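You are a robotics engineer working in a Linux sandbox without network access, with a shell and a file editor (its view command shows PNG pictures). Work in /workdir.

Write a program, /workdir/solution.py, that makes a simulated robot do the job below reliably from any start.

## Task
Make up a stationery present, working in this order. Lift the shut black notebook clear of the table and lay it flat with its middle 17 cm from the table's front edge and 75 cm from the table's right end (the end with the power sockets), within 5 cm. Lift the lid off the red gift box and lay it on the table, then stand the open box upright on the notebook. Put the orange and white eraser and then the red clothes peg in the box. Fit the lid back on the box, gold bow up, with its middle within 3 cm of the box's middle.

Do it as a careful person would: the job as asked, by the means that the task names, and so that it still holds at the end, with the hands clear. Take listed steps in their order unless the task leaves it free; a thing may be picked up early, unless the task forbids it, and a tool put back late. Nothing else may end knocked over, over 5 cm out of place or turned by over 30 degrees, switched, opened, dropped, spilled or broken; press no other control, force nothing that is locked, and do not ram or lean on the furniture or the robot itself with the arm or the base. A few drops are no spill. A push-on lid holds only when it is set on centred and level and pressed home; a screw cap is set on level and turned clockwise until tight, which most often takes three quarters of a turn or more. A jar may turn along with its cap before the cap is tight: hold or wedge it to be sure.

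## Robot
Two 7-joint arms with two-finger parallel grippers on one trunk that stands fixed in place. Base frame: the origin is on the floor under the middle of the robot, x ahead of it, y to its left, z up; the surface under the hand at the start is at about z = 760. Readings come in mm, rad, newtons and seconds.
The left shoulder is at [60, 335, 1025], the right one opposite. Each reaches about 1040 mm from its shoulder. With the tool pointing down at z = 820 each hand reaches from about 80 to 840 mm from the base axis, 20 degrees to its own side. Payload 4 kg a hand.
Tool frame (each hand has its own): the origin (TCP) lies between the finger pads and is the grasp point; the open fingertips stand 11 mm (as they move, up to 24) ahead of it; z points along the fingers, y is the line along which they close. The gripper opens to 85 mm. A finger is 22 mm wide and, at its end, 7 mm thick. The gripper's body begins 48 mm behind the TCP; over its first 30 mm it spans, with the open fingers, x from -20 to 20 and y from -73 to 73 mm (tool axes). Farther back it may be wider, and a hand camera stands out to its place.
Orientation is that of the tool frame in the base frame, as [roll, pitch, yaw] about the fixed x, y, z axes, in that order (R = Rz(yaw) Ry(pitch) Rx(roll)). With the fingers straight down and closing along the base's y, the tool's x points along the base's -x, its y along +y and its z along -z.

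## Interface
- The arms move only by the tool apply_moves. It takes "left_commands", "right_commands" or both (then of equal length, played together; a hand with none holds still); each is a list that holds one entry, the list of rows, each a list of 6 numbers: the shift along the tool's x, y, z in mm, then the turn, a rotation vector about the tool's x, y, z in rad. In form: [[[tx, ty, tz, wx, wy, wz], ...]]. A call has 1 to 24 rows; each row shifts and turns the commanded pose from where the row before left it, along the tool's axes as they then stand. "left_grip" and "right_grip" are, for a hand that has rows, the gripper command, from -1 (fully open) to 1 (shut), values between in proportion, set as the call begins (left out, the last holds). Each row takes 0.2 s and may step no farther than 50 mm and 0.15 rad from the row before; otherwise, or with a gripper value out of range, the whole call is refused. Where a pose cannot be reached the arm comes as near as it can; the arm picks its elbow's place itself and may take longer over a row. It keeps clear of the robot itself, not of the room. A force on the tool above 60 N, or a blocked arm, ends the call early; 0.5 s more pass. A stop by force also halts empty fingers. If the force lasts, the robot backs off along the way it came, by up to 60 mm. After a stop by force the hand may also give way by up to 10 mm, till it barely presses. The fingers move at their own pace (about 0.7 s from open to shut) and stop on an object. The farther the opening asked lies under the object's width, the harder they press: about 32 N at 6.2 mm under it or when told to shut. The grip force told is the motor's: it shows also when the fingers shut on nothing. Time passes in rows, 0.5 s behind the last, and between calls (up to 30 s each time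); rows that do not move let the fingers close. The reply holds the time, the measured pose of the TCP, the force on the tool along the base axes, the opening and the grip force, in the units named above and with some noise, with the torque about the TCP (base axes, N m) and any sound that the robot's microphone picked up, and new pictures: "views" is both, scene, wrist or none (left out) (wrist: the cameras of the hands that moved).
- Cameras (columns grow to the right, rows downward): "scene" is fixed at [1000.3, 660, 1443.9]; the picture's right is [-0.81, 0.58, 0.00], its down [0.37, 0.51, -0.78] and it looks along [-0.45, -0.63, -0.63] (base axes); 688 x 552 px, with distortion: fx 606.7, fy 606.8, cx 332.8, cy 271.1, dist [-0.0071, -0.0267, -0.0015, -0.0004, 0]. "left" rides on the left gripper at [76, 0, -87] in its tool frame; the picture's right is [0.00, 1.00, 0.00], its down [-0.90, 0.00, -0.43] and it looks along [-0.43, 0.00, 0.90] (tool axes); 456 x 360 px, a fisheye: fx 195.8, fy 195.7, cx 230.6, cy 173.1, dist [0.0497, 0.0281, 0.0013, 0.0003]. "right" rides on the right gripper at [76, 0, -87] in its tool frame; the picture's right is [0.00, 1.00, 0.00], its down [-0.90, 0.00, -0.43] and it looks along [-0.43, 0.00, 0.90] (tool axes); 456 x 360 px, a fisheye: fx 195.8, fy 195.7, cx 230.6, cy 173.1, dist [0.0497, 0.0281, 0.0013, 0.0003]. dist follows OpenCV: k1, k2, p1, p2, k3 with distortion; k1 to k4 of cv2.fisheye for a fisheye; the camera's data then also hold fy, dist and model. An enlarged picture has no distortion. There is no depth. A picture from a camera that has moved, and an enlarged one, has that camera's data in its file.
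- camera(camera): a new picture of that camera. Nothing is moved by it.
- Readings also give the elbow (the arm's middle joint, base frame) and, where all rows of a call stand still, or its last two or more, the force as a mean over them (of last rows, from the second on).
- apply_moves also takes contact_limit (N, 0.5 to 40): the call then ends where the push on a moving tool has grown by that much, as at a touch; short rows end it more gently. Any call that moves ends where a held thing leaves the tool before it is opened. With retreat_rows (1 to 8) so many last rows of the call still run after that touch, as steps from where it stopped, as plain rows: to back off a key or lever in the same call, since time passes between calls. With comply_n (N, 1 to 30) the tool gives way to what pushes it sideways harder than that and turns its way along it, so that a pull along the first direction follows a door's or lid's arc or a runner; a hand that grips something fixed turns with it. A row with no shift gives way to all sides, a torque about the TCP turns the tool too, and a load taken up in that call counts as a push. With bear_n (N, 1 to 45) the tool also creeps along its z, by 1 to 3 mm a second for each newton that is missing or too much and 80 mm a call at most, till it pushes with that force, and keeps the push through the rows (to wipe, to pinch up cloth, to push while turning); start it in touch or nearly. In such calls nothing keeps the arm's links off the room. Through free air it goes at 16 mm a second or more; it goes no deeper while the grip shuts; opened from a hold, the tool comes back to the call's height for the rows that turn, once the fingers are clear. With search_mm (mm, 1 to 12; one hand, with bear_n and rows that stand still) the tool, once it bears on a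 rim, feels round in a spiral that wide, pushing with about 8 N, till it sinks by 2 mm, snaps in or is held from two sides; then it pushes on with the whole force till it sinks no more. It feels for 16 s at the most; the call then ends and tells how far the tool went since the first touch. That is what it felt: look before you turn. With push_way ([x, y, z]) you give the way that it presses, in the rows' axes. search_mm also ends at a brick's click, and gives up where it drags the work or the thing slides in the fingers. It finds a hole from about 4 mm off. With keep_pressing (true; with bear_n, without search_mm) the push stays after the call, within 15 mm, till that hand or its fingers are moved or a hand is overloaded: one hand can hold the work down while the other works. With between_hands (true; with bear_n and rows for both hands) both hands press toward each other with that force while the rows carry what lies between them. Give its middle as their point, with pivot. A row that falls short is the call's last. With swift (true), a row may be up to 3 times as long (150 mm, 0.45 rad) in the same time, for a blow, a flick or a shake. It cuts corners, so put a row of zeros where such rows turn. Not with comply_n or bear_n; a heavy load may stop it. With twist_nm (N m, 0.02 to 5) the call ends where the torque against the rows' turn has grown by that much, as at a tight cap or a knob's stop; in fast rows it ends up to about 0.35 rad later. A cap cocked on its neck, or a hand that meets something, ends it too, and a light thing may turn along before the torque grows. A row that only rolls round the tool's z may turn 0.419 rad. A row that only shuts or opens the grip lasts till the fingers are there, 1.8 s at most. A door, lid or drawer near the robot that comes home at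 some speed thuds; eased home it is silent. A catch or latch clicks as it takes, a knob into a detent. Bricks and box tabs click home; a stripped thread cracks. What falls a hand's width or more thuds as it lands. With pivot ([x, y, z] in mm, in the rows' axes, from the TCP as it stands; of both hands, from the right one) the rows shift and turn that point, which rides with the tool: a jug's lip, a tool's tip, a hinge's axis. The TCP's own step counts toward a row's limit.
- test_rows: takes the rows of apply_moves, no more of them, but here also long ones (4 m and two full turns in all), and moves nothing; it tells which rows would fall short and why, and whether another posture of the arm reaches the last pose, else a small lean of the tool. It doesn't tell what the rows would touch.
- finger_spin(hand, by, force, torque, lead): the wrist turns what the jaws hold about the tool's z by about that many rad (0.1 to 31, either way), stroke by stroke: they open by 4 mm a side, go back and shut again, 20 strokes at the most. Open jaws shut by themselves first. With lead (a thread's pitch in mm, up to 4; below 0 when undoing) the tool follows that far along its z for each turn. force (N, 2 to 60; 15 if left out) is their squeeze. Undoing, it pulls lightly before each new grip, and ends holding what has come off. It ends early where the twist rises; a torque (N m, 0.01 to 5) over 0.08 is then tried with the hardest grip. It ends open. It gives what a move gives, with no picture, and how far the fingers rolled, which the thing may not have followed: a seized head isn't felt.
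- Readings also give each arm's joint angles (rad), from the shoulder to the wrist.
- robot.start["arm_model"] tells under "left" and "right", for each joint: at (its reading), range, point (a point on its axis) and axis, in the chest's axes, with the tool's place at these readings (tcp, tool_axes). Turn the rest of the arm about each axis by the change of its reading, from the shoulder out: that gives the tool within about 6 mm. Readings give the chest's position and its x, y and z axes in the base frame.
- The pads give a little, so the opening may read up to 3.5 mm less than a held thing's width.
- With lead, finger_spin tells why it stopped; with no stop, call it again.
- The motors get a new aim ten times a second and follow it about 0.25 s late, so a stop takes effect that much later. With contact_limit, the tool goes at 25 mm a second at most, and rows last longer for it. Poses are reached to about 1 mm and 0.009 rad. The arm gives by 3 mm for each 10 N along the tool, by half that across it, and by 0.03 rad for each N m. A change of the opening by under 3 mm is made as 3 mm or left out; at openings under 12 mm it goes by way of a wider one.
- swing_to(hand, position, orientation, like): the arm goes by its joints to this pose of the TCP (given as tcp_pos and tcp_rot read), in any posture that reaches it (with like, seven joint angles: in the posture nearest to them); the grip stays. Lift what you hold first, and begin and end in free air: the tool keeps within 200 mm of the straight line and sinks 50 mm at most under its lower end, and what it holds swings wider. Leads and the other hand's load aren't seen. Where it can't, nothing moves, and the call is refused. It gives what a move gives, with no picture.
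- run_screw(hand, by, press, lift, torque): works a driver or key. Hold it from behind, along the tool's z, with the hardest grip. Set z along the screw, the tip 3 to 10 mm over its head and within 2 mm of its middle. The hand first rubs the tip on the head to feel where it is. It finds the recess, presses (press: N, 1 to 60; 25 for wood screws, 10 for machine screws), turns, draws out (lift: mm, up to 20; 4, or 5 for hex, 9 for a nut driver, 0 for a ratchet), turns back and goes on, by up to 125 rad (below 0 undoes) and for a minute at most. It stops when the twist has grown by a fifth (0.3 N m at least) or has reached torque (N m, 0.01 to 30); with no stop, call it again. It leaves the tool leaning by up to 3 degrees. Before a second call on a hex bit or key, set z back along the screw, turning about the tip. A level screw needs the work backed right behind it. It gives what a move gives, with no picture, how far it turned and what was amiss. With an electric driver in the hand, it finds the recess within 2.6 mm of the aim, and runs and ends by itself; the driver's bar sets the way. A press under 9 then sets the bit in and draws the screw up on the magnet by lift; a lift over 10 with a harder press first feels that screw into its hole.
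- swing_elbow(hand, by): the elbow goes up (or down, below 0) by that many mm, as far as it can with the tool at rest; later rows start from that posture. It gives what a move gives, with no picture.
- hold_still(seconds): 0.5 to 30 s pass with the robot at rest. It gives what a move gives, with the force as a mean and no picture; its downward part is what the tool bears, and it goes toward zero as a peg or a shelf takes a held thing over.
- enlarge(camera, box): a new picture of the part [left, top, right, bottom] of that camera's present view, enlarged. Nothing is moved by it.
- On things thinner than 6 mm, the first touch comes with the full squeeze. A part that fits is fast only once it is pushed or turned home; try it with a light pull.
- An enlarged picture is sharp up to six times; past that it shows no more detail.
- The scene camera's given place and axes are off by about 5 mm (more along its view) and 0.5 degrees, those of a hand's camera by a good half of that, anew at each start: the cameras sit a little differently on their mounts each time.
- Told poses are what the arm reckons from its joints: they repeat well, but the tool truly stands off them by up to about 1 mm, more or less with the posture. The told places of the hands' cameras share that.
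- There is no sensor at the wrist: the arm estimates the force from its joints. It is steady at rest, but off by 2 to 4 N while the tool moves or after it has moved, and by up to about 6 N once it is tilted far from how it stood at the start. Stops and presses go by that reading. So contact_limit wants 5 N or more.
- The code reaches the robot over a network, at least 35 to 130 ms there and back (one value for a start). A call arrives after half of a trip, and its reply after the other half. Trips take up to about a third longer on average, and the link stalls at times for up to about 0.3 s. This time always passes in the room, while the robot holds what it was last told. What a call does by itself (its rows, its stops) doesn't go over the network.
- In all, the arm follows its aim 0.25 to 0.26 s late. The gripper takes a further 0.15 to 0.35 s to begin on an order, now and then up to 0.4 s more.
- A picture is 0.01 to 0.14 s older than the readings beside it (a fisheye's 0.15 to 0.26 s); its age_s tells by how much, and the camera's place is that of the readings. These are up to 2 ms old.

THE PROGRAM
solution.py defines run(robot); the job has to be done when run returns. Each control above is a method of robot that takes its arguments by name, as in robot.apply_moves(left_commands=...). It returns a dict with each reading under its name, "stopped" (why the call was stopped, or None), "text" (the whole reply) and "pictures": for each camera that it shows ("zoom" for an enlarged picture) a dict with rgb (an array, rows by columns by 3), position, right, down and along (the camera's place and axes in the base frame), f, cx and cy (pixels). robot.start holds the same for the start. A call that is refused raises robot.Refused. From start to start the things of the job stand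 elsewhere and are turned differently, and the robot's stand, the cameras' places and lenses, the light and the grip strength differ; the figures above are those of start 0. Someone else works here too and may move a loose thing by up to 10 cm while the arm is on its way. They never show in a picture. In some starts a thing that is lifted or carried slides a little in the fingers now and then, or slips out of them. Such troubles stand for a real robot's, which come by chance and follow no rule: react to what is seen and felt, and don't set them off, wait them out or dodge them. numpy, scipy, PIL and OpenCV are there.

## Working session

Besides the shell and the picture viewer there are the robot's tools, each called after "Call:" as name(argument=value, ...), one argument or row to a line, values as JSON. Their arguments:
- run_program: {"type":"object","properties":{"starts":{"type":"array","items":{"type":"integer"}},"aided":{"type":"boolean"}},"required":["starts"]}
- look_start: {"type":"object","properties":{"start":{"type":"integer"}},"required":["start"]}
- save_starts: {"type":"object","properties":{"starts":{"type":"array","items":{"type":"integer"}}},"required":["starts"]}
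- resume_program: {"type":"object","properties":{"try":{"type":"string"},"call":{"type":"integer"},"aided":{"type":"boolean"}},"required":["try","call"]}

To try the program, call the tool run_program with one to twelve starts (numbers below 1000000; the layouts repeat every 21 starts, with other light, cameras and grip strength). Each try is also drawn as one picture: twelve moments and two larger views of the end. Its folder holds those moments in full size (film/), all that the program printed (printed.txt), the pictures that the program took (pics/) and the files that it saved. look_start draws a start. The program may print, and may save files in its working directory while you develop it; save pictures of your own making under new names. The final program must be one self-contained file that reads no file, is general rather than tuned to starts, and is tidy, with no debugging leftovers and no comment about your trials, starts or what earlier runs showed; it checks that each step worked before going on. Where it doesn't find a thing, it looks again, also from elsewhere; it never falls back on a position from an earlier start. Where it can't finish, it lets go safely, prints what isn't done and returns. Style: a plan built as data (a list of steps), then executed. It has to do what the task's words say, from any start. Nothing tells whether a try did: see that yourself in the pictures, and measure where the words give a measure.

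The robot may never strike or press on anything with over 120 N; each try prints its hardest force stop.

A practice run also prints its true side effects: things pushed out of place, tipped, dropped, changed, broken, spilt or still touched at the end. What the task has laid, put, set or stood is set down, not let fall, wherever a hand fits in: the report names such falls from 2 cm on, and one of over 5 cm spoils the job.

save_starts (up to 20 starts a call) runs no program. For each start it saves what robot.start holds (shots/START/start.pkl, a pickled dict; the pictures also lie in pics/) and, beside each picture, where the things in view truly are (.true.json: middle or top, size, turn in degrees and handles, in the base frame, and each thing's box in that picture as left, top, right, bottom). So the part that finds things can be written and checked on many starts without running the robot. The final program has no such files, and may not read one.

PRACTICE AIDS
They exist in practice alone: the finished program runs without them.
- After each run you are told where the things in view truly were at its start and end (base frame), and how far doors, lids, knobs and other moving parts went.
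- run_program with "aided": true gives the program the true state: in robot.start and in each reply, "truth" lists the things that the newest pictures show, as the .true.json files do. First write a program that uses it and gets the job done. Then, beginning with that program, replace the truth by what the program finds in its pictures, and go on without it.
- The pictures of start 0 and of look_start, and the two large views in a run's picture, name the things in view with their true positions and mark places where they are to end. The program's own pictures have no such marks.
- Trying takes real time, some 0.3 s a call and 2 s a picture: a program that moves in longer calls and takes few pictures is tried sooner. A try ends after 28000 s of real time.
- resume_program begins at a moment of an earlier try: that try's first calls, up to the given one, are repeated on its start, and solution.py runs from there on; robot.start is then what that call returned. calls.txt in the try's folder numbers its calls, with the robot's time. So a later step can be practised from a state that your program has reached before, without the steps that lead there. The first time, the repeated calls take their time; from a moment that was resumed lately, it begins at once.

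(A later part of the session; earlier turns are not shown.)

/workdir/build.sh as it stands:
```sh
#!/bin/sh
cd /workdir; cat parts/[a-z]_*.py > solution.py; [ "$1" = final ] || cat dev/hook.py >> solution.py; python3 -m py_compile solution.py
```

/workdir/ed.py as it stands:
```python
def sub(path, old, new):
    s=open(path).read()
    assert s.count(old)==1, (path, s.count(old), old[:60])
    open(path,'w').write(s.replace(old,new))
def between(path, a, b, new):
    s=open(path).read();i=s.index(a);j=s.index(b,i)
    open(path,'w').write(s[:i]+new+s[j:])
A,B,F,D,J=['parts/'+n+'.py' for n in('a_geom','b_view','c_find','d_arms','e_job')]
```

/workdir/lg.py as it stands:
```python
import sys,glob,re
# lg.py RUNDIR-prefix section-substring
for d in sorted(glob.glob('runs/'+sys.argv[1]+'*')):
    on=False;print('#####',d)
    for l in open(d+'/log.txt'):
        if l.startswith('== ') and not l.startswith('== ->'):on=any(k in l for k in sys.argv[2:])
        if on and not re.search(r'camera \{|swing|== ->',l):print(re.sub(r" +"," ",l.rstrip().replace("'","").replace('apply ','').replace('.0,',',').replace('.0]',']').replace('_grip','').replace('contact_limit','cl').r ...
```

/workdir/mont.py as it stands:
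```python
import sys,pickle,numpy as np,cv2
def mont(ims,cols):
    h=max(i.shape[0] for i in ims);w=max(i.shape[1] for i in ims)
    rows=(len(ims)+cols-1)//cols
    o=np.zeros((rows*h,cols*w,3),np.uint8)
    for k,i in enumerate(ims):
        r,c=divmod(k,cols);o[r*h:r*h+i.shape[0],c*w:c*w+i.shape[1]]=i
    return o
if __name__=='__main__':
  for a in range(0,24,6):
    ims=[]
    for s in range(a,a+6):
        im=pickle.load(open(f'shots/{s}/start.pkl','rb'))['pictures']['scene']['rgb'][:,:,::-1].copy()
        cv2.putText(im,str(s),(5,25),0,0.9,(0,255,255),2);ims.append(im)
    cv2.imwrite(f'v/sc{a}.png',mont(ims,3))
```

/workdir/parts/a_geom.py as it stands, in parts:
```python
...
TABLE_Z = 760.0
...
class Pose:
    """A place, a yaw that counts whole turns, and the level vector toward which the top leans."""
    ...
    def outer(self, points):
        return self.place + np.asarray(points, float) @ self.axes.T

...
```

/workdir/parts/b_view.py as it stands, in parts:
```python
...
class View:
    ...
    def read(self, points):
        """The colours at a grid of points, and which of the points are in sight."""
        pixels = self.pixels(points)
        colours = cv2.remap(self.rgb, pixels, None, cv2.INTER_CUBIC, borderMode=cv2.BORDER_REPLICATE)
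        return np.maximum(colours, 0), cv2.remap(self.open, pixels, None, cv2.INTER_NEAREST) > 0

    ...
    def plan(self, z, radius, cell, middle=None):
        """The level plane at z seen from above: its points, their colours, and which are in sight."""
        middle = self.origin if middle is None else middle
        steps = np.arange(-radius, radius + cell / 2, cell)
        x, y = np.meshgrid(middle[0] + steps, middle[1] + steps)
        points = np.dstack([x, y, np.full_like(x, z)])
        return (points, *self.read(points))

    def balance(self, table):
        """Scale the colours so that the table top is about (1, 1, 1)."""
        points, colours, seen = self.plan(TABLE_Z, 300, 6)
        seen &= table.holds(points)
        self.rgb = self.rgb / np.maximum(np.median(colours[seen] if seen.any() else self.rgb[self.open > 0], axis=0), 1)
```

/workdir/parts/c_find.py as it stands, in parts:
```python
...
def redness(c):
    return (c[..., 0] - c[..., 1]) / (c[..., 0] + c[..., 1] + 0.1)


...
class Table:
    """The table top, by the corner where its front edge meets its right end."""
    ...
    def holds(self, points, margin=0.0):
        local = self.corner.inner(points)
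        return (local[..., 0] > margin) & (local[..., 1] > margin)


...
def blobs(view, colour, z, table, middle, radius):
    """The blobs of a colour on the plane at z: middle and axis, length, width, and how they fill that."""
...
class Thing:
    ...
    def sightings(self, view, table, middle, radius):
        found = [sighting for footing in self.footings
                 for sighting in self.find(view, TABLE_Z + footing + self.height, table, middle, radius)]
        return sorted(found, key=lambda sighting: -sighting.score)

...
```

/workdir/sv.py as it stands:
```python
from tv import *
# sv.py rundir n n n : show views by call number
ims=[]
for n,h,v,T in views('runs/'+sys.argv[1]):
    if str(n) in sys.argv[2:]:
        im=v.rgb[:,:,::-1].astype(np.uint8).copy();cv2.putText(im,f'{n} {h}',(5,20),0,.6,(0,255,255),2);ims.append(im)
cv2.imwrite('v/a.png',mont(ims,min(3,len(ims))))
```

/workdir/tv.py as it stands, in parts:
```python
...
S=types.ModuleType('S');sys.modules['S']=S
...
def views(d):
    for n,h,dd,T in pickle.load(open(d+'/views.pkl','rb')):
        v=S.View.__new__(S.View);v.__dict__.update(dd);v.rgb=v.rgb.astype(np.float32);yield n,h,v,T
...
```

Call:
run_program(
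  starts=[7,2,4,5,6,8],
  aided=true,
)

```text
start 7: the program ran to its end; ended at 308 s after 151 calls; force stops 0; side effects: none; picture: runs/014_start7/film.png
truly, at the start (base frame, mm): notebook middle [372.0, -101.0, 766.0], turned 157.0 degrees; front strip top [440.0, 0.0, 760.0], turned -90.0 degrees; box lid middle [580.0, 150.0, 822.0], turned -90.0 degrees; craft table middle [745.0, 0.0, 380.0], turned -90.0 degrees; gift box middle [580.0, 150.0, 791.0], turned -90.0 degrees; eraser middle [713.0, -25.0, 766.0], turned -69.0 degrees; clothes peg middle [411.0, 492.0, 764.0], turned 106.0 degrees; hot glue stick middle [747.0, -257.0, 834.0], turned 11.0 degrees; glue gun switch middle [706.0, -251.0, 782.0], turned to 12.0 degrees (shut -12.0, open 12.0); glitter bauble middle [749.0, -163.0, 775.0], turned 41.0 degrees; glue gun middle [758.0, -255.0, 800.0], turned 11.0 degrees; glue gun trigger middle [764.0, -254.0, 788.0], turned to -0.0 degrees (shut 0.0, open 20.0); red clothes peg leg middle [404.0, 494.0, 764.0], turned to -0.0 degrees (shut 0.0, open 15.0); wooden star middle [772.0, -144.0, 765.0], turned -170.0 degrees; frosted craft berry middle [788.0, -89.0, 768.0], turned -104.0 degrees; frosted craft berry middle [809.0, -123.0, 768.0], turned -29.0 degrees
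truly, at the end (base frame, mm): notebook middle [488.0, -68.0, 766.0], turned -180.0 degrees; front strip top [440.0, 0.0, 760.0], turned -90.0 degrees; box lid middle [491.0, -71.0, 835.0], turned -90.0 degrees; craft table middle [745.0, 0.0, 380.0], turned -90.0 degrees; gift box middle [490.0, -72.0, 804.0], turned -91.0 degrees; glue gun cord middle [696.0, -487.0, 766.0]; glue gun plug middle [673.0, -735.0, 806.0], turned 180.0 degrees
truly, parts that move: glue gun switch turns from -12 (shut) to 12 (open) degrees: 12 at the start, 12 to 12 on the way, 12 at the end; glue gun trigger turns from 0 (shut) to 20 (open) degrees: -0 at the start, -0 to -0 on the way, -0 at the end; red clothes peg leg turns from 0 (shut) to 15 (open) degrees: -0 at the start, -0 to -0 on the way, -0 at the end
The present is made up.
calls 151

start 2: the program ran to its end; ended at 588 s after 348 calls; force stops 0; side effects: none; picture: runs/014_start2/film.png
truly, at the start (base frame, mm): notebook middle [525.0, -372.0, 766.0], turned 114.0 degrees; front strip top [540.0, -50.0, 760.0], turned -90.0 degrees; box lid middle [680.0, 100.0, 822.0], turned -90.0 degrees; craft table middle [845.0, -50.0, 380.0], turned -90.0 degrees; gift box middle [680.0, 100.0, 791.0], turned -90.0 degrees; eraser middle [758.0, -190.0, 766.0], turned 65.0 degrees; clothes peg middle [447.0, 336.0, 764.0], turned -156.0 degrees; red clothes peg leg middle [446.0, 328.0, 764.0], turned to -0.0 degrees (shut 0.0, open 15.0)
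truly, at the end (base frame, mm): notebook middle [589.0, -127.0, 766.0], turned 90.0 degrees; front strip top [540.0, -50.0, 760.0], turned -90.0 degrees; box lid middle [640.0, 300.0, 786.0], turned -91.0 degrees; craft table middle [845.0, -50.0, 380.0], turned -90.0 degrees; gift box middle [588.0, -124.0, 804.0], turned -90.0 degrees; eraser middle [578.0, -103.0, 783.0], turned -137.0 degrees; clothes peg middle [447.0, 336.0, 764.0], turned -156.0 degrees; red clothes peg leg middle [446.0, 328.0, 764.0], turned to -0.0 degrees (shut 0.0, open 15.0); wrapped sweet middle [721.0, 601.0, 772.0], turned -99.0 degrees
truly, parts that move: red clothes peg leg turns from 0 (shut) to 15 (open) degrees: -0 at the start, -0 to -0 on the way, -0 at the end; glue gun switch turns from -12 (shut) to 12 (open) degrees: 12 at the start, 12 to 12 on the way, 12 at the end; glue gun trigger turns from 0 (shut) to 20 (open) degrees: -0 at the start, -0 to -0 on the way, -0 at the end; glue gun stand turns from 55 (shut) to 0 (open) degrees: -0 at the start, -0 to -0 on the way, -0 at the end
put the peg in the box: the clothes peg is nowhere to be seen
put the peg in the box: the clothes peg is nowhere to be seen
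put the peg in the box: the clothes peg is nowhere to be seen
put the peg in the box: the clothes peg is nowhere to be seen
put the peg in the box: the clothes peg is nowhere to be seen
Not done: put the peg in the box; fit the lid on the box.
calls 348

start 4: the program ran to its end; ended at 305 s after 146 calls; force stops 0; side effects: none; picture: runs/014_start4/film.png
truly, at the start (base frame, mm): notebook middle [459.0, -276.0, 766.0], turned -178.0 degrees; front strip top [440.0, -50.0, 760.0], turned -90.0 degrees; box lid middle [580.0, 100.0, 822.0], turned -90.0 degrees; craft table middle [745.0, -50.0, 380.0], turned -90.0 degrees; gift box middle [580.0, 100.0, 791.0], turned -90.0 degrees; eraser middle [608.0, -164.0, 766.0], turned 24.0 degrees; clothes peg middle [490.0, 481.0, 764.0], turned 145.0 degrees; hot glue stick middle [747.0, -307.0, 834.0], turned 11.0 degrees; glue gun switch middle [706.0, -301.0, 782.0], turned to 12.0 degrees (shut -12.0, open 12.0); glitter bauble middle [749.0, -213.0, 775.0], turned 41.0 degrees
truly, at the end (base frame, mm): notebook middle [491.0, -116.0, 766.0], turned -180.0 degrees; front strip top [440.0, -50.0, 760.0], turned -90.0 degrees; box lid middle [496.0, -119.0, 835.0], turned -90.0 degrees; craft table middle [745.0, -50.0, 380.0], turned -90.0 degrees; gift box middle [495.0, -120.0, 804.0], turned -90.0 degrees; glue gun cord middle [696.0, -537.0, 766.0]; glue gun switch middle [706.0, -301.0, 782.0], turned to 12.0 degrees (shut -12.0, open 12.0)
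truly, parts that move: glue gun switch turns from -12 (shut) to 12 (open) degrees: 12 at the start, 12 to 12 on the way, 12 at the end; red clothes peg leg turns from 0 (shut) to 15 (open) degrees: -0 at the start, -0 to -0 on the way, -0 at the end; glue gun trigger turns from 0 (shut) to 20 (open) degrees: -0 at the start, -0 to -0 on the way, -0 at the end; glue gun stand turns from 55 (shut) to 0 (open) degrees: -0 at the start, -0 to -0 on the way, -0 at the end
The present is made up.
calls 146

start 5: the program ran to its end; ended at 332 s after 161 calls; force stops 0; side effects: none; picture: runs/014_start5/film.png
truly, at the start (base frame, mm): notebook middle [499.0, -524.0, 766.0], turned -125.0 degrees; front strip top [490.0, -50.0, 760.0], turned -90.0 degrees; box lid middle [630.0, 100.0, 822.0], turned -90.0 degrees; craft table middle [795.0, -50.0, 380.0], turned -90.0 degrees; gift box middle [630.0, 100.0, 791.0], turned -90.0 degrees; eraser middle [724.0, -159.0, 766.0], turned -14.0 degrees; clothes peg middle [510.0, 86.0, 764.0], turned 35.0 degrees; red clothes peg leg middle [509.0, 94.0, 764.0], turned to -0.0 degrees (shut 0.0, open 15.0)
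truly, at the end (base frame, mm): notebook middle [533.0, -115.0, 766.0], turned -90.0 degrees; box lid middle [542.0, -121.0, 835.0], turned -90.0 degrees; craft table middle [795.0, -50.0, 380.0], turned -90.0 degrees; gift box middle [542.0, -122.0, 804.0], turned -90.0 degrees; wrapped sweet middle [671.0, 601.0, 772.0], turned -99.0 degrees; wrapped sweet middle [671.0, 679.0, 772.0], turned -84.0 degrees; wrapped sweet middle [707.0, 601.0, 772.0], turned -90.0 degrees; glue gun cord middle [746.0, -537.0, 766.0]
truly, parts that move: red clothes peg leg turns from 0 (shut) to 15 (open) degrees: -0 at the start, -0 to -0 on the way, -0 at the end; glue gun trigger turns from 0 (shut) to 20 (open) degrees: -0 at the start, -0 to -0 on the way, -0 at the end; glue gun stand turns from 55 (shut) to 0 (open) degrees: -0 at the start, -0 to -0 on the way, -0 at the end; glue gun switch turns from -12 (shut) to 12 (open) degrees: 12 at the start, 12 to 12 on the way, 12 at the end
fit the lid on the box: the fingers did not close on the lid
The present is made up.
calls 161

start 6: the program ran to its end; ended at 301 s after 149 calls; force stops 0; side effects: none; picture: runs/014_start6/film.png
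truly, at the start (base frame, mm): notebook middle [467.0, -116.0, 766.0], turned 169.0 degrees; front strip top [490.0, 0.0, 760.0], turned -90.0 degrees; box lid middle [630.0, 150.0, 822.0], turned -90.0 degrees; craft table middle [795.0, 0.0, 380.0], turned -90.0 degrees; gift box middle [630.0, 150.0, 791.0], turned -90.0 degrees; eraser middle [725.0, 28.0, 766.0], turned -32.0 degrees; clothes peg middle [458.0, 294.0, 764.0], turned -22.0 degrees; red clothes peg leg middle [464.0, 299.0, 764.0], turned to -0.0 degrees (shut 0.0, open 15.0)
truly, at the end (base frame, mm): notebook middle [541.0, -59.0, 766.0], turned 180.0 degrees; box lid middle [546.0, -62.0, 835.0], turned -90.0 degrees; craft table middle [795.0, 0.0, 380.0], turned -90.0 degrees; gift box middle [545.0, -63.0, 804.0], turned -90.0 degrees; wrapped sweet middle [671.0, 651.0, 772.0], turned -99.0 degrees; wrapped sweet middle [707.0, 651.0, 772.0], turned -90.0 degrees; glue gun cord middle [746.0, -487.0, 766.0]
truly, parts that move: red clothes peg leg turns from 0 (shut) to 15 (open) degrees: -0 at the start, -0 to -0 on the way, -0 at the end; glue gun trigger turns from 0 (shut) to 20 (open) degrees: -0 at the start, -0 to -0 on the way, -0 at the end; glue gun switch turns from -12 (shut) to 12 (open) degrees: 12 at the start, 12 to 12 on the way, 12 at the end
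stand the box on the notebook: the gift box has moved
The present is made up.
calls 149

start 8: the program ran to its end; ended at 291 s after 143 calls; force stops 0; side effects: none; picture: runs/014_start8/film.png
truly, at the start (base frame, mm): notebook middle [584.0, -195.0, 766.0], turned -47.0 degrees; front strip top [540.0, -50.0, 760.0], turned -90.0 degrees; box lid middle [680.0, 100.0, 822.0], turned -90.0 degrees; craft table middle [845.0, -50.0, 380.0], turned -90.0 degrees; gift box middle [680.0, 100.0, 791.0], turned -90.0 degrees; eraser middle [742.0, -122.0, 766.0], turned 41.0 degrees; clothes peg middle [558.0, 170.0, 764.0], turned 35.0 degrees; red clothes peg leg middle [557.0, 178.0, 764.0], turned to -0.0 degrees (shut 0.0, open 15.0)
truly, at the end (base frame, mm): notebook middle [587.0, -119.0, 766.0], turned -90.0 degrees; front strip top [540.0, -50.0, 760.0], turned -90.0 degrees; box lid middle [592.0, -125.0, 835.0], turned -90.0 degrees; craft table middle [845.0, -50.0, 380.0], turned -90.0 degrees; gift box middle [591.0, -126.0, 804.0], turned -90.0 degrees
truly, parts that move: red clothes peg leg turns from 0 (shut) to 15 (open) degrees: -0 at the start, -0 to -0 on the way, -0 at the end; glue gun switch turns from -12 (shut) to 12 (open) degrees: 12 at the start, 12 to 12 on the way, 12 at the end; glue gun trigger turns from 0 (shut) to 20 (open) degrees: -0 at the start, -0 to -0 on the way, -0 at the end; glue gun stand turns from 55 (shut) to 0 (open) degrees: -0 at the start, -0 to -0 on the way, -0 at the end
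The present is made up.
calls 143
```

```bash
cd /workdir && python3 lg.py 014_start2 "find the table" "put the peg" | grep -v "^ *[0-9]* t" | head -50; grep -n "camera" runs/014_start2/log.txt | awk '{printf "%s%s ", $2, substr($5,2,1)}' | head -c 600; echo; python3 lg.py 014_start2 "put the peg" | head -30
```

```text
##### runs/014_start2
== find the table
 see notebook 0.90 [ 527.5 -383. 779.3] yaw 24.8 lean [ 2.1 -1.6]
 see notebook 0.86 [ 532.4 -369.6 784.5] yaw 24.1 lean [6.1 1.8]
 see notebook 0.99 [ 530.4 -366.4 773.2] yaw 23.5 lean [ 0.4 -1.4]
 see notebook 0.00 [736. 101.1 779.7] yaw 90.4 lean [1.4 0.3]
 see notebook 0.46 [793.2 617.3 776.7] yaw 0.1 lean [-0.4 -2.8]
 see lid 0.00
 see lid 0.00 [ 780.6 -243.6 788. ] yaw 107.2 lean [0. 0.]
 see lid 0.00
 see lid 0.75 [666.8 93.1 835.9] yaw 86.5 lean [-8.5 5.9]
 see lid 0.00
 see eraser 0.00
 see eraser 0.00
 see eraser 1.00 [ 758.9 -193.3 771. ] yaw 53.5 lean [0. 0.]
 see eraser 0.00
 see eraser 0.55 [729.9 584.2 771. ] yaw 236.6 lean [0. 0.]
 see clothes peg 0.00
 see clothes peg 0.00
 see clothes peg 0.00 [ 859.8 -207.3 767. ] yaw 262.8 lean [0. 0.]
 see clothes peg 1.00 [450.4 326.8 767. ] yaw -156.2 lean [0. 0.]
 see clothes peg 1.00 [450.1 328.7 767. ] yaw -155.6 lean [0. 0.]
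== put the peg in the box
 see clothes peg 0.55 [448.1 332.3 767. ] yaw -155.4 lean [0. 0.]
 see clothes peg 1.00 [449. 331.5 767. ] yaw -155.8 lean [0. 0.]
 see clothes peg 0.40 [448.1 332.6 767. ] yaw -155.4 lean [0. 0.]
 see clothes peg 1.00 [449.8 326.8 767. ] yaw -156.3 lean [0. 0.]
 see clothes peg 0.17 [449.2 332.8 767. ] yaw -155.6 lean [0. 0.]
 see clothes peg 0.00 [ 861.9 -211.6 767. ] yaw 175.1 lean [0. 0.]
 see clothes peg 0.00
 see clothes peg 0.00
 see clothes peg 1.00 [450.6 330.7 767. ] yaw -156.3 lean [0. 0.]
 see clothes peg 0.04 [448.5 332.7 767. ] yaw -155.3 lean [0. 0.]
 see clothes peg 1.00 [453. 331.3 767. ] yaw -156.0 lean [0. 0.]
 see clothes peg 0.21 [447.7 332.6 767. ] yaw -155.6 lean [0. 0.]
 see clothes peg 1.00 [450.9 331.6 767. ] yaw -155.8 lean [0. 0.]
 see clothes peg 0.00 [447.2 332.6 767. ] yaw -156.0 lean [0. 0.]
 see clothes peg 0.00 [461.7 342.6 767. ] yaw -167.3 lean [0. 0.]
 see clothes peg 0.00 [ 861.1 -216.4 767. ] yaw 145.7 lean [0. 0.]
 see clothes peg 0.00
 see clothes peg 0.00
 see clothes peg 0.00 [ 861.7 -208.2 767. ] yaw -163.7 lean [0. 0.]
 see clothes peg 0.00
!! recover : the clothes peg is nowhere to be seen
 see clothes peg 1.00 [449. 331.7 767. ] yaw -155.7 lean [0. 0.]
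 see clothes peg 0.07 [449.2 333.2 767. ] yaw -155.5 lean [0. 0.]
 see clothes peg 1.00 [449.7 327.3 767. ] yaw -156.8 lean [0. 0.]
 see clothes peg 0.04 [447.3 331.8 767. ] yaw -155.6 lean [0. 0.]
 see clothes peg 0.00 [ 861.9 -210.9 767. ] yaw 174.7 lean [0. 0.]
 see clothes peg 0.00
6r 8r 10r 14l 16l 18l 20l 22l 24l 28r 30r 32r 34r 37r 45r 60r 64l 66l 68l 77l 79l 81l 91l 95r 99r 105r 114l 115l 117l 120l 122l 124l 126l 130r 132r 134r 138l 140l 142l 144l 146l 148l 150l 154r 156r 158r 160r 162r 166l 168l 170l 172l 176r 178r 180r 184l 186l 188l 190l 192l 194l 196l 200r 202r 204r 206r 208r 212l 214l 216l 218l 222r 224r 226r 230l 232l 234l 236l 238l 240l 242l 246r 248r 250r 252r 254r 258l 260l 262l 264l 268r 270r 272r 276l 278l 280l 282l 284l 286l 288l 292r 294r 296r 298r 300r 304l 306l 308l 310l 314r 316r 318r 322l 324l 326l 328l 330l 332l 334l 338r 340r 342r 344r 346r 
##### runs/014_start2
== put the peg in the box
 116 t242 {left: -0.41} l [451 387 892] F[-2 -2 2] w59.9
 see clothes peg 0.55 [448.1 332.3 767. ] yaw -155.4 lean [0. 0.]
 118 t243 {left: -1.0} l [ 500 399 1032] F[-2 0 1] w84.7
 119 t244 {left: -1.0} l [ 501 400 1030] F[-2 -1 2] w84.7
 see clothes peg 1.00 [449. 331.5 767. ] yaw -155.8 lean [0. 0.]
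 121 t246 {left: -0.41} l [449 392 890] F[-1 0 2] w59.9
 see clothes peg 0.40 [448.1 332.6 767. ] yaw -155.4 lean [0. 0.]
 123 t249 {left: -1.0} l [ 501 130 1029] F[-3 1 2] w84.7
 see clothes peg 1.00 [449.8 326.8 767. ] yaw -156.3 lean [0. 0.]
 125 t252 {left: -0.41} l [450 388 890] F[ 0 -1 0] w59.9
 see clothes peg 0.17 [449.2 332.8 767. ] yaw -155.6 lean [0. 0.]
 127 t253 {left: -0.41} l [340 480 951] F[0 0 0] w59.9
 129 t257 {right: -1.0} r [ 500 -240 1030] F[-2 -3 -1] w84.7
 see clothes peg 0.00 [ 861.9 -211.6 767. ] yaw 175.1 lean [0. 0.]
 131 t260 {right: -1.0} r [ 500 -500 1030] F[2 1 0] w84.7
 see clothes peg 0.00
 133 t263 {right: -1.0} r [ 420 -650 1030] F[ 2 -1 -2] w84.7
 see clothes peg 0.00
 135 t266 {right: -0.41} r [ 340 -480 950] F[ 1 -1 -1] w59.9
 137 t270 {left: -1.0} l [ 520 260 1030] F[-1 -1 1] w84.7
 see clothes peg 1.00 [450.6 330.7 767. ] yaw -156.3 lean [0. 0.]
 139 t272 {left: -0.41} l [450 391 890] F[-1 -1 2] w59.9
 see clothes peg 0.04 [448.5 332.7 767. ] yaw -155.3 lean [0. 0.]
 141 t276 {left: -1.0} l [ 520 200 1031] F[-2 2 0] w84.7
 see clothes peg 1.00 [453. 331.3 767. ] yaw -156.0 lean [0. 0.]
 143 t279 {left: -0.41} l [453 392 890] F[-1 0 2] w59.9
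 see clothes peg 0.21 [447.7 332.6 767. ] yaw -155.6 lean [0. 0.]
 145 t283 {left: -1.0} l [ 380 200 1031] F[0 0 0] w84.7
```

```bash
cd /workdir && cat > pv.py <<'EOF'
from tv import *
# pv.py rundir thing n n n : top-down crops around the true place, with blob data
d,name=sys.argv[1:3];th={'peg':S.PEG,'eraser':S.ERASER}[name];ims=[]
tb=S.Table(S.Pose([400,-800,760]))
for n,h,v,T in views('runs/'+d):
    if str(n) in sys.argv[3:]:
        v.balance(tb);t=T[th.name];p=S.Pose([*t['centre'][:2],760+th.height],np.radians(t['yaw']))
        x,y=np.meshgrid(np.arange(-60,60,.33),np.arange(35,-35,-.33));c,seen=v.read(p.outer(np.dstack([x,y,0*x])))
        im=np.clip(c*150,0,255).astype(np.uint8)[:,:,::-1].copy();cv2.putText(im,f'{n}',(3,14),0,.5,(0,255,255),1);ims.append(im)
        ims.append(cv2.applyColorMap(np.clip(S.redness(c)*600,0,255).astype(np.uint8),cv2.COLORMAP_JET))
        print(n,[np.round([l,w,f],2).tolist() for q,l,w,f in S.blobs(v,th.colour,p.place[2],S.Table(S.Pose([0,-900,760])),p.place,30)],[round(s.score,2) for s in th.sightings(v,S.Table(S.Pose([0,-900,760])),p.place,30)])
cv2.imwrite('v/a.png',mont(ims,4))
EOF
python3 pv.py 014_start2 peg 117 120 126 140
```

```text
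117 [[68.71, 14.61, 0.86], [67.6, 13.83, 0.82], [63.67, 12.77, 0.81]] [np.float64(0.2), np.float64(0.09), np.float64(0.09)]
120 [[68.06, 16.09, 0.87], [64.31, 14.81, 0.86], [59.56, 12.88, 0.84]] [np.float64(1.0), np.float64(0.97), np.float64(0.66)]
126 [[68.4, 14.63, 0.86], [66.69, 13.81, 0.84], [63.93, 12.75, 0.82]] [np.float64(0.02), np.float64(0.01), np.float64(0.0)]
140 [[68.94, 14.53, 0.85], [67.25, 13.77, 0.83], [63.85, 12.58, 0.78]] [np.float64(0.05), np.float64(0.04), np.float64(0.01)]
```

View /workdir/v/a.png

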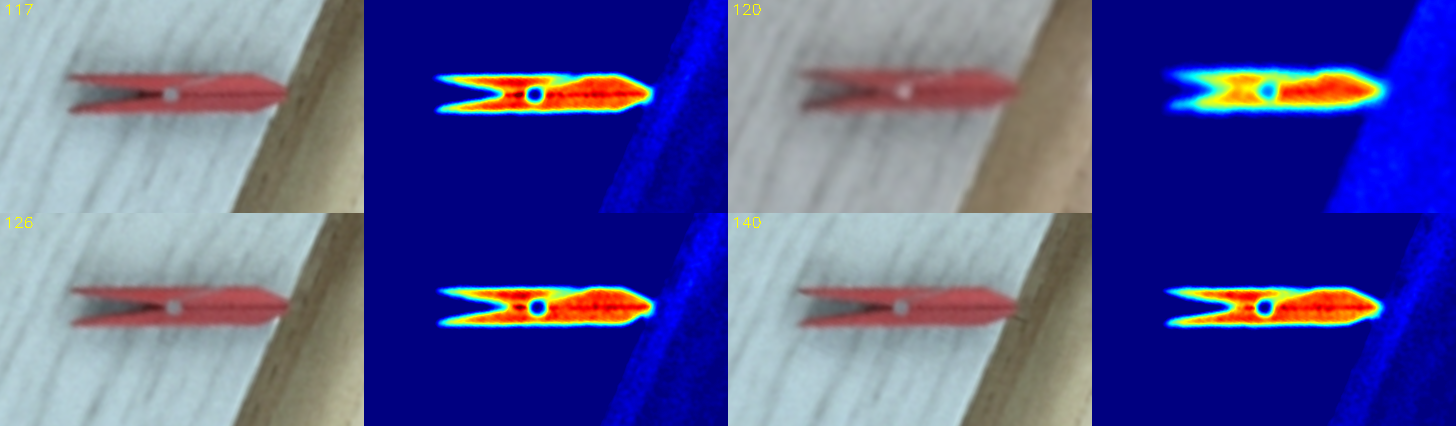

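```bash
cd /workdir && python3 sv.py 014_start2 117 120 140
```

```text
(no output)
```

View /workdir/v/a.png

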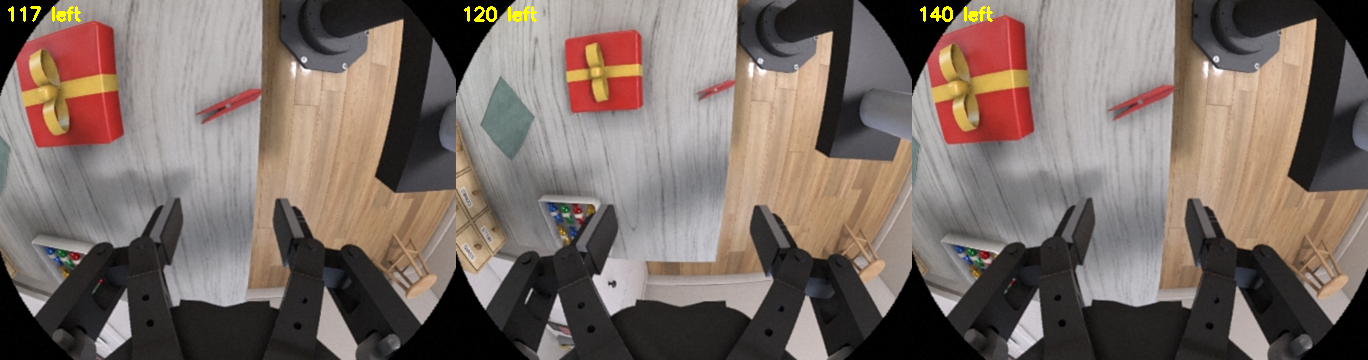

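```bash
cd /workdir && python3 - <<'EOF'
from ed import *
s=open(B).read();i=s.index("    def balance(self")
open(B,'w').write(s[:i]+'''    def balance(self, table):
        """Scale the colours so that the table top, known by the commonest tint on it, is about (1, 1, 1)."""
        points, colours, seen = self.plan(TABLE_Z, 300, 6)
        seen &= table.holds(points, 10)
        colours = (colours[seen] if seen.sum() > 200 else self.rgb[self.open > 0][::20]) + 1
        tints = np.log(colours[:, ::2] / colours[:, 1:2])
        trials = tints[::max(1, len(tints) // 60)]
        alike = np.linalg.norm(tints[None] - trials[:, None], axis=2) < 0.07
        self.rgb = self.rgb / np.median(colours[alike[alike.sum(axis=1).argmax()]], axis=0)
''')
EOF
python3 pv.py 014_start2 peg 117 120 126 140; python3 t2.py | grep -v ' 0.[012][0-9] ' | cut -c1-150 | tail -12; ./build.sh; python3 lg.py 014_start5 "fit the lid" | head -24;  python3 lg.py 014_start6 "stand the box" | head -14
```

```text
117 [[70.93, 16.21, 0.89], [69.94, 15.13, 0.85], [68.01, 13.86, 0.82]] [np.float64(1.0), np.float64(1.0), np.float64(1.0)]
120 [[69.32, 16.97, 0.89], [66.63, 15.34, 0.87], [60.64, 13.34, 0.85]] [np.float64(1.0), np.float64(1.0), np.float64(0.75)]
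126 [[70.97, 16.27, 0.88], [69.97, 15.17, 0.85], [67.48, 13.89, 0.84]] [np.float64(1.0), np.float64(1.0), np.float64(1.0)]
140 [[70.76, 16.21, 0.88], [69.77, 15.11, 0.86], [67.9, 13.84, 0.82]] [np.float64(1.0), np.float64(1.0), np.float64(1.0)]
34 er eraser 1.00 [-1.1 -8.3  0. ] -1
  false 34 er clothes peg 0.32 [  55. -104.]
34 peg clothes peg 1.00 [4.5 2.2 0. ] -0
  false 34 cal eraser 0.69 [115. -79.]
  false 6 left eraser 0.32 [-132.  638.]
  false 7 left eraser 0.59 [-129.  638.]
11 right eraser 0.98 [-12.1 -10.    0. ] -13
  false 25 left eraser 0.52 [-125.  630.]
  false 28 left eraser 0.38 [-130.  631.]
  false 38 left clothes peg 0.99 [-205.   74.]
eraser 27 [np.float64(0.62), np.float64(0.87), np.float64(0.9), np.float64(0.93), np.float64(0.94), np.float64(0.94), np.float64(0.96), np.float64(0.9
clothes peg 53 [np.float64(1.0), np.float64(1.0), np.float64(1.0), np.float64(1.0), np.float64(1.0), np.float64(1.0), np.float64(1.0), np.float64(1.0)
##### runs/014_start5
== fit the lid on the box
 128 t276 {left: -0.41} l [589 362 890] F[ 0 0 -1] w60.5
 see lid 0.75 [589.4 301. 788.8] yaw 89.7 lean [0.1 0.7]
 130 t278 {left: -0.06} l [589 305 889] F[ 0 2 -1] w45.5
 see lid 0.87 [588.2 300.9 788.2] yaw 89.8 lean [-1.2 2.3]
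 132 t282 {cl: 6.0} l [589 304 815] F[1 1 0] w45.3
 TRUE box lid [532, 219, 786] -90.0 0 [760, 812]
 133 t284 {left: 1.0} l [589 304 815] F[1 1 1] w0.0
!! recover : the fingers did not close on the lid
 134 t286 {left: 0.81} l [589 304 815] F[1 1 1] w8.1
 135 t288 l [589 304 890] F[ 2 1 -3] w8.1
 136 t290 {left: -0.41} l [589 362 891] F[ 0 1 -1] w60.0
 see lid 0.93 [533.1 220.7 789.3] yaw 91.0 lean [0.2 0.1]
 138 t291 {left: -0.41} l [533 281 892] F[2 2 0] w60.0
 see lid 0.75 [531.5 219.8 789.1] yaw 90.4 lean [-0.5 0.7]
 140 t293 {left: -0.06} l [531 223 890] F[ 1 2 -2] w45.3
 see lid 0.88 [530.1 219.5 788.3] yaw 90.4 lean [-1.2 2.4]
 142 t297 {cl: 6.0} l [531 222 816] F[1 1 0] w45.3
 143 t300 {left: 1.0} l [531 222 816] F[1 1 0] w17.9
 144 t302 l [531 223 914] F[ 0 1 -3] w17.9
 TRUE box lid [532, 219, 884] -90.0 0 [857, 910]
 145 t305 l [532 35 913] F[ 0 2 -1] w17.9
 TRUE box lid [532, 32, 883] -90.0 0 [856, 909]
##### runs/014_start6
== stand the box on the notebook
 70 t149 {left: -0.41} l [630 210 924] F[-1 -1 1] w60.4
 see gift box 1.00 [630.1 150.2 821.9] yaw 90.2 lean [-0.6 -0.1]
 72 t151 {left: 0.29} l [570 150 890] F[ 1 -1 0] w30.4
 TRUE gift box [688, 135, 791] -89.0 0 [760, 822]
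 TRUE gift box [701, 132, 791] -89.0 0 [760, 822]
 see gift box 0.85 [684.3 136.6 822. ] yaw 90.9 lean [-1. 0.3]
!! recover : the gift box has moved
 74 t153 {left: -0.41} l [684 198 924] F[ 0 -1 1] w60.4
 see gift box 1.00 [700.6 132.1 822. ] yaw 90.8 lean [-0.6 -0.1]
 76 t155 {left: 0.29} l [641 132 890] F[ 1 -2 0] w30.4
 see gift box 1.00 [700.2 131.2 822.3] yaw 90.9 lean [0.1 0.1]
 78 t159 {cl: 6.0} l [641 131 818] F[ 0 -3 1] w30.4
```

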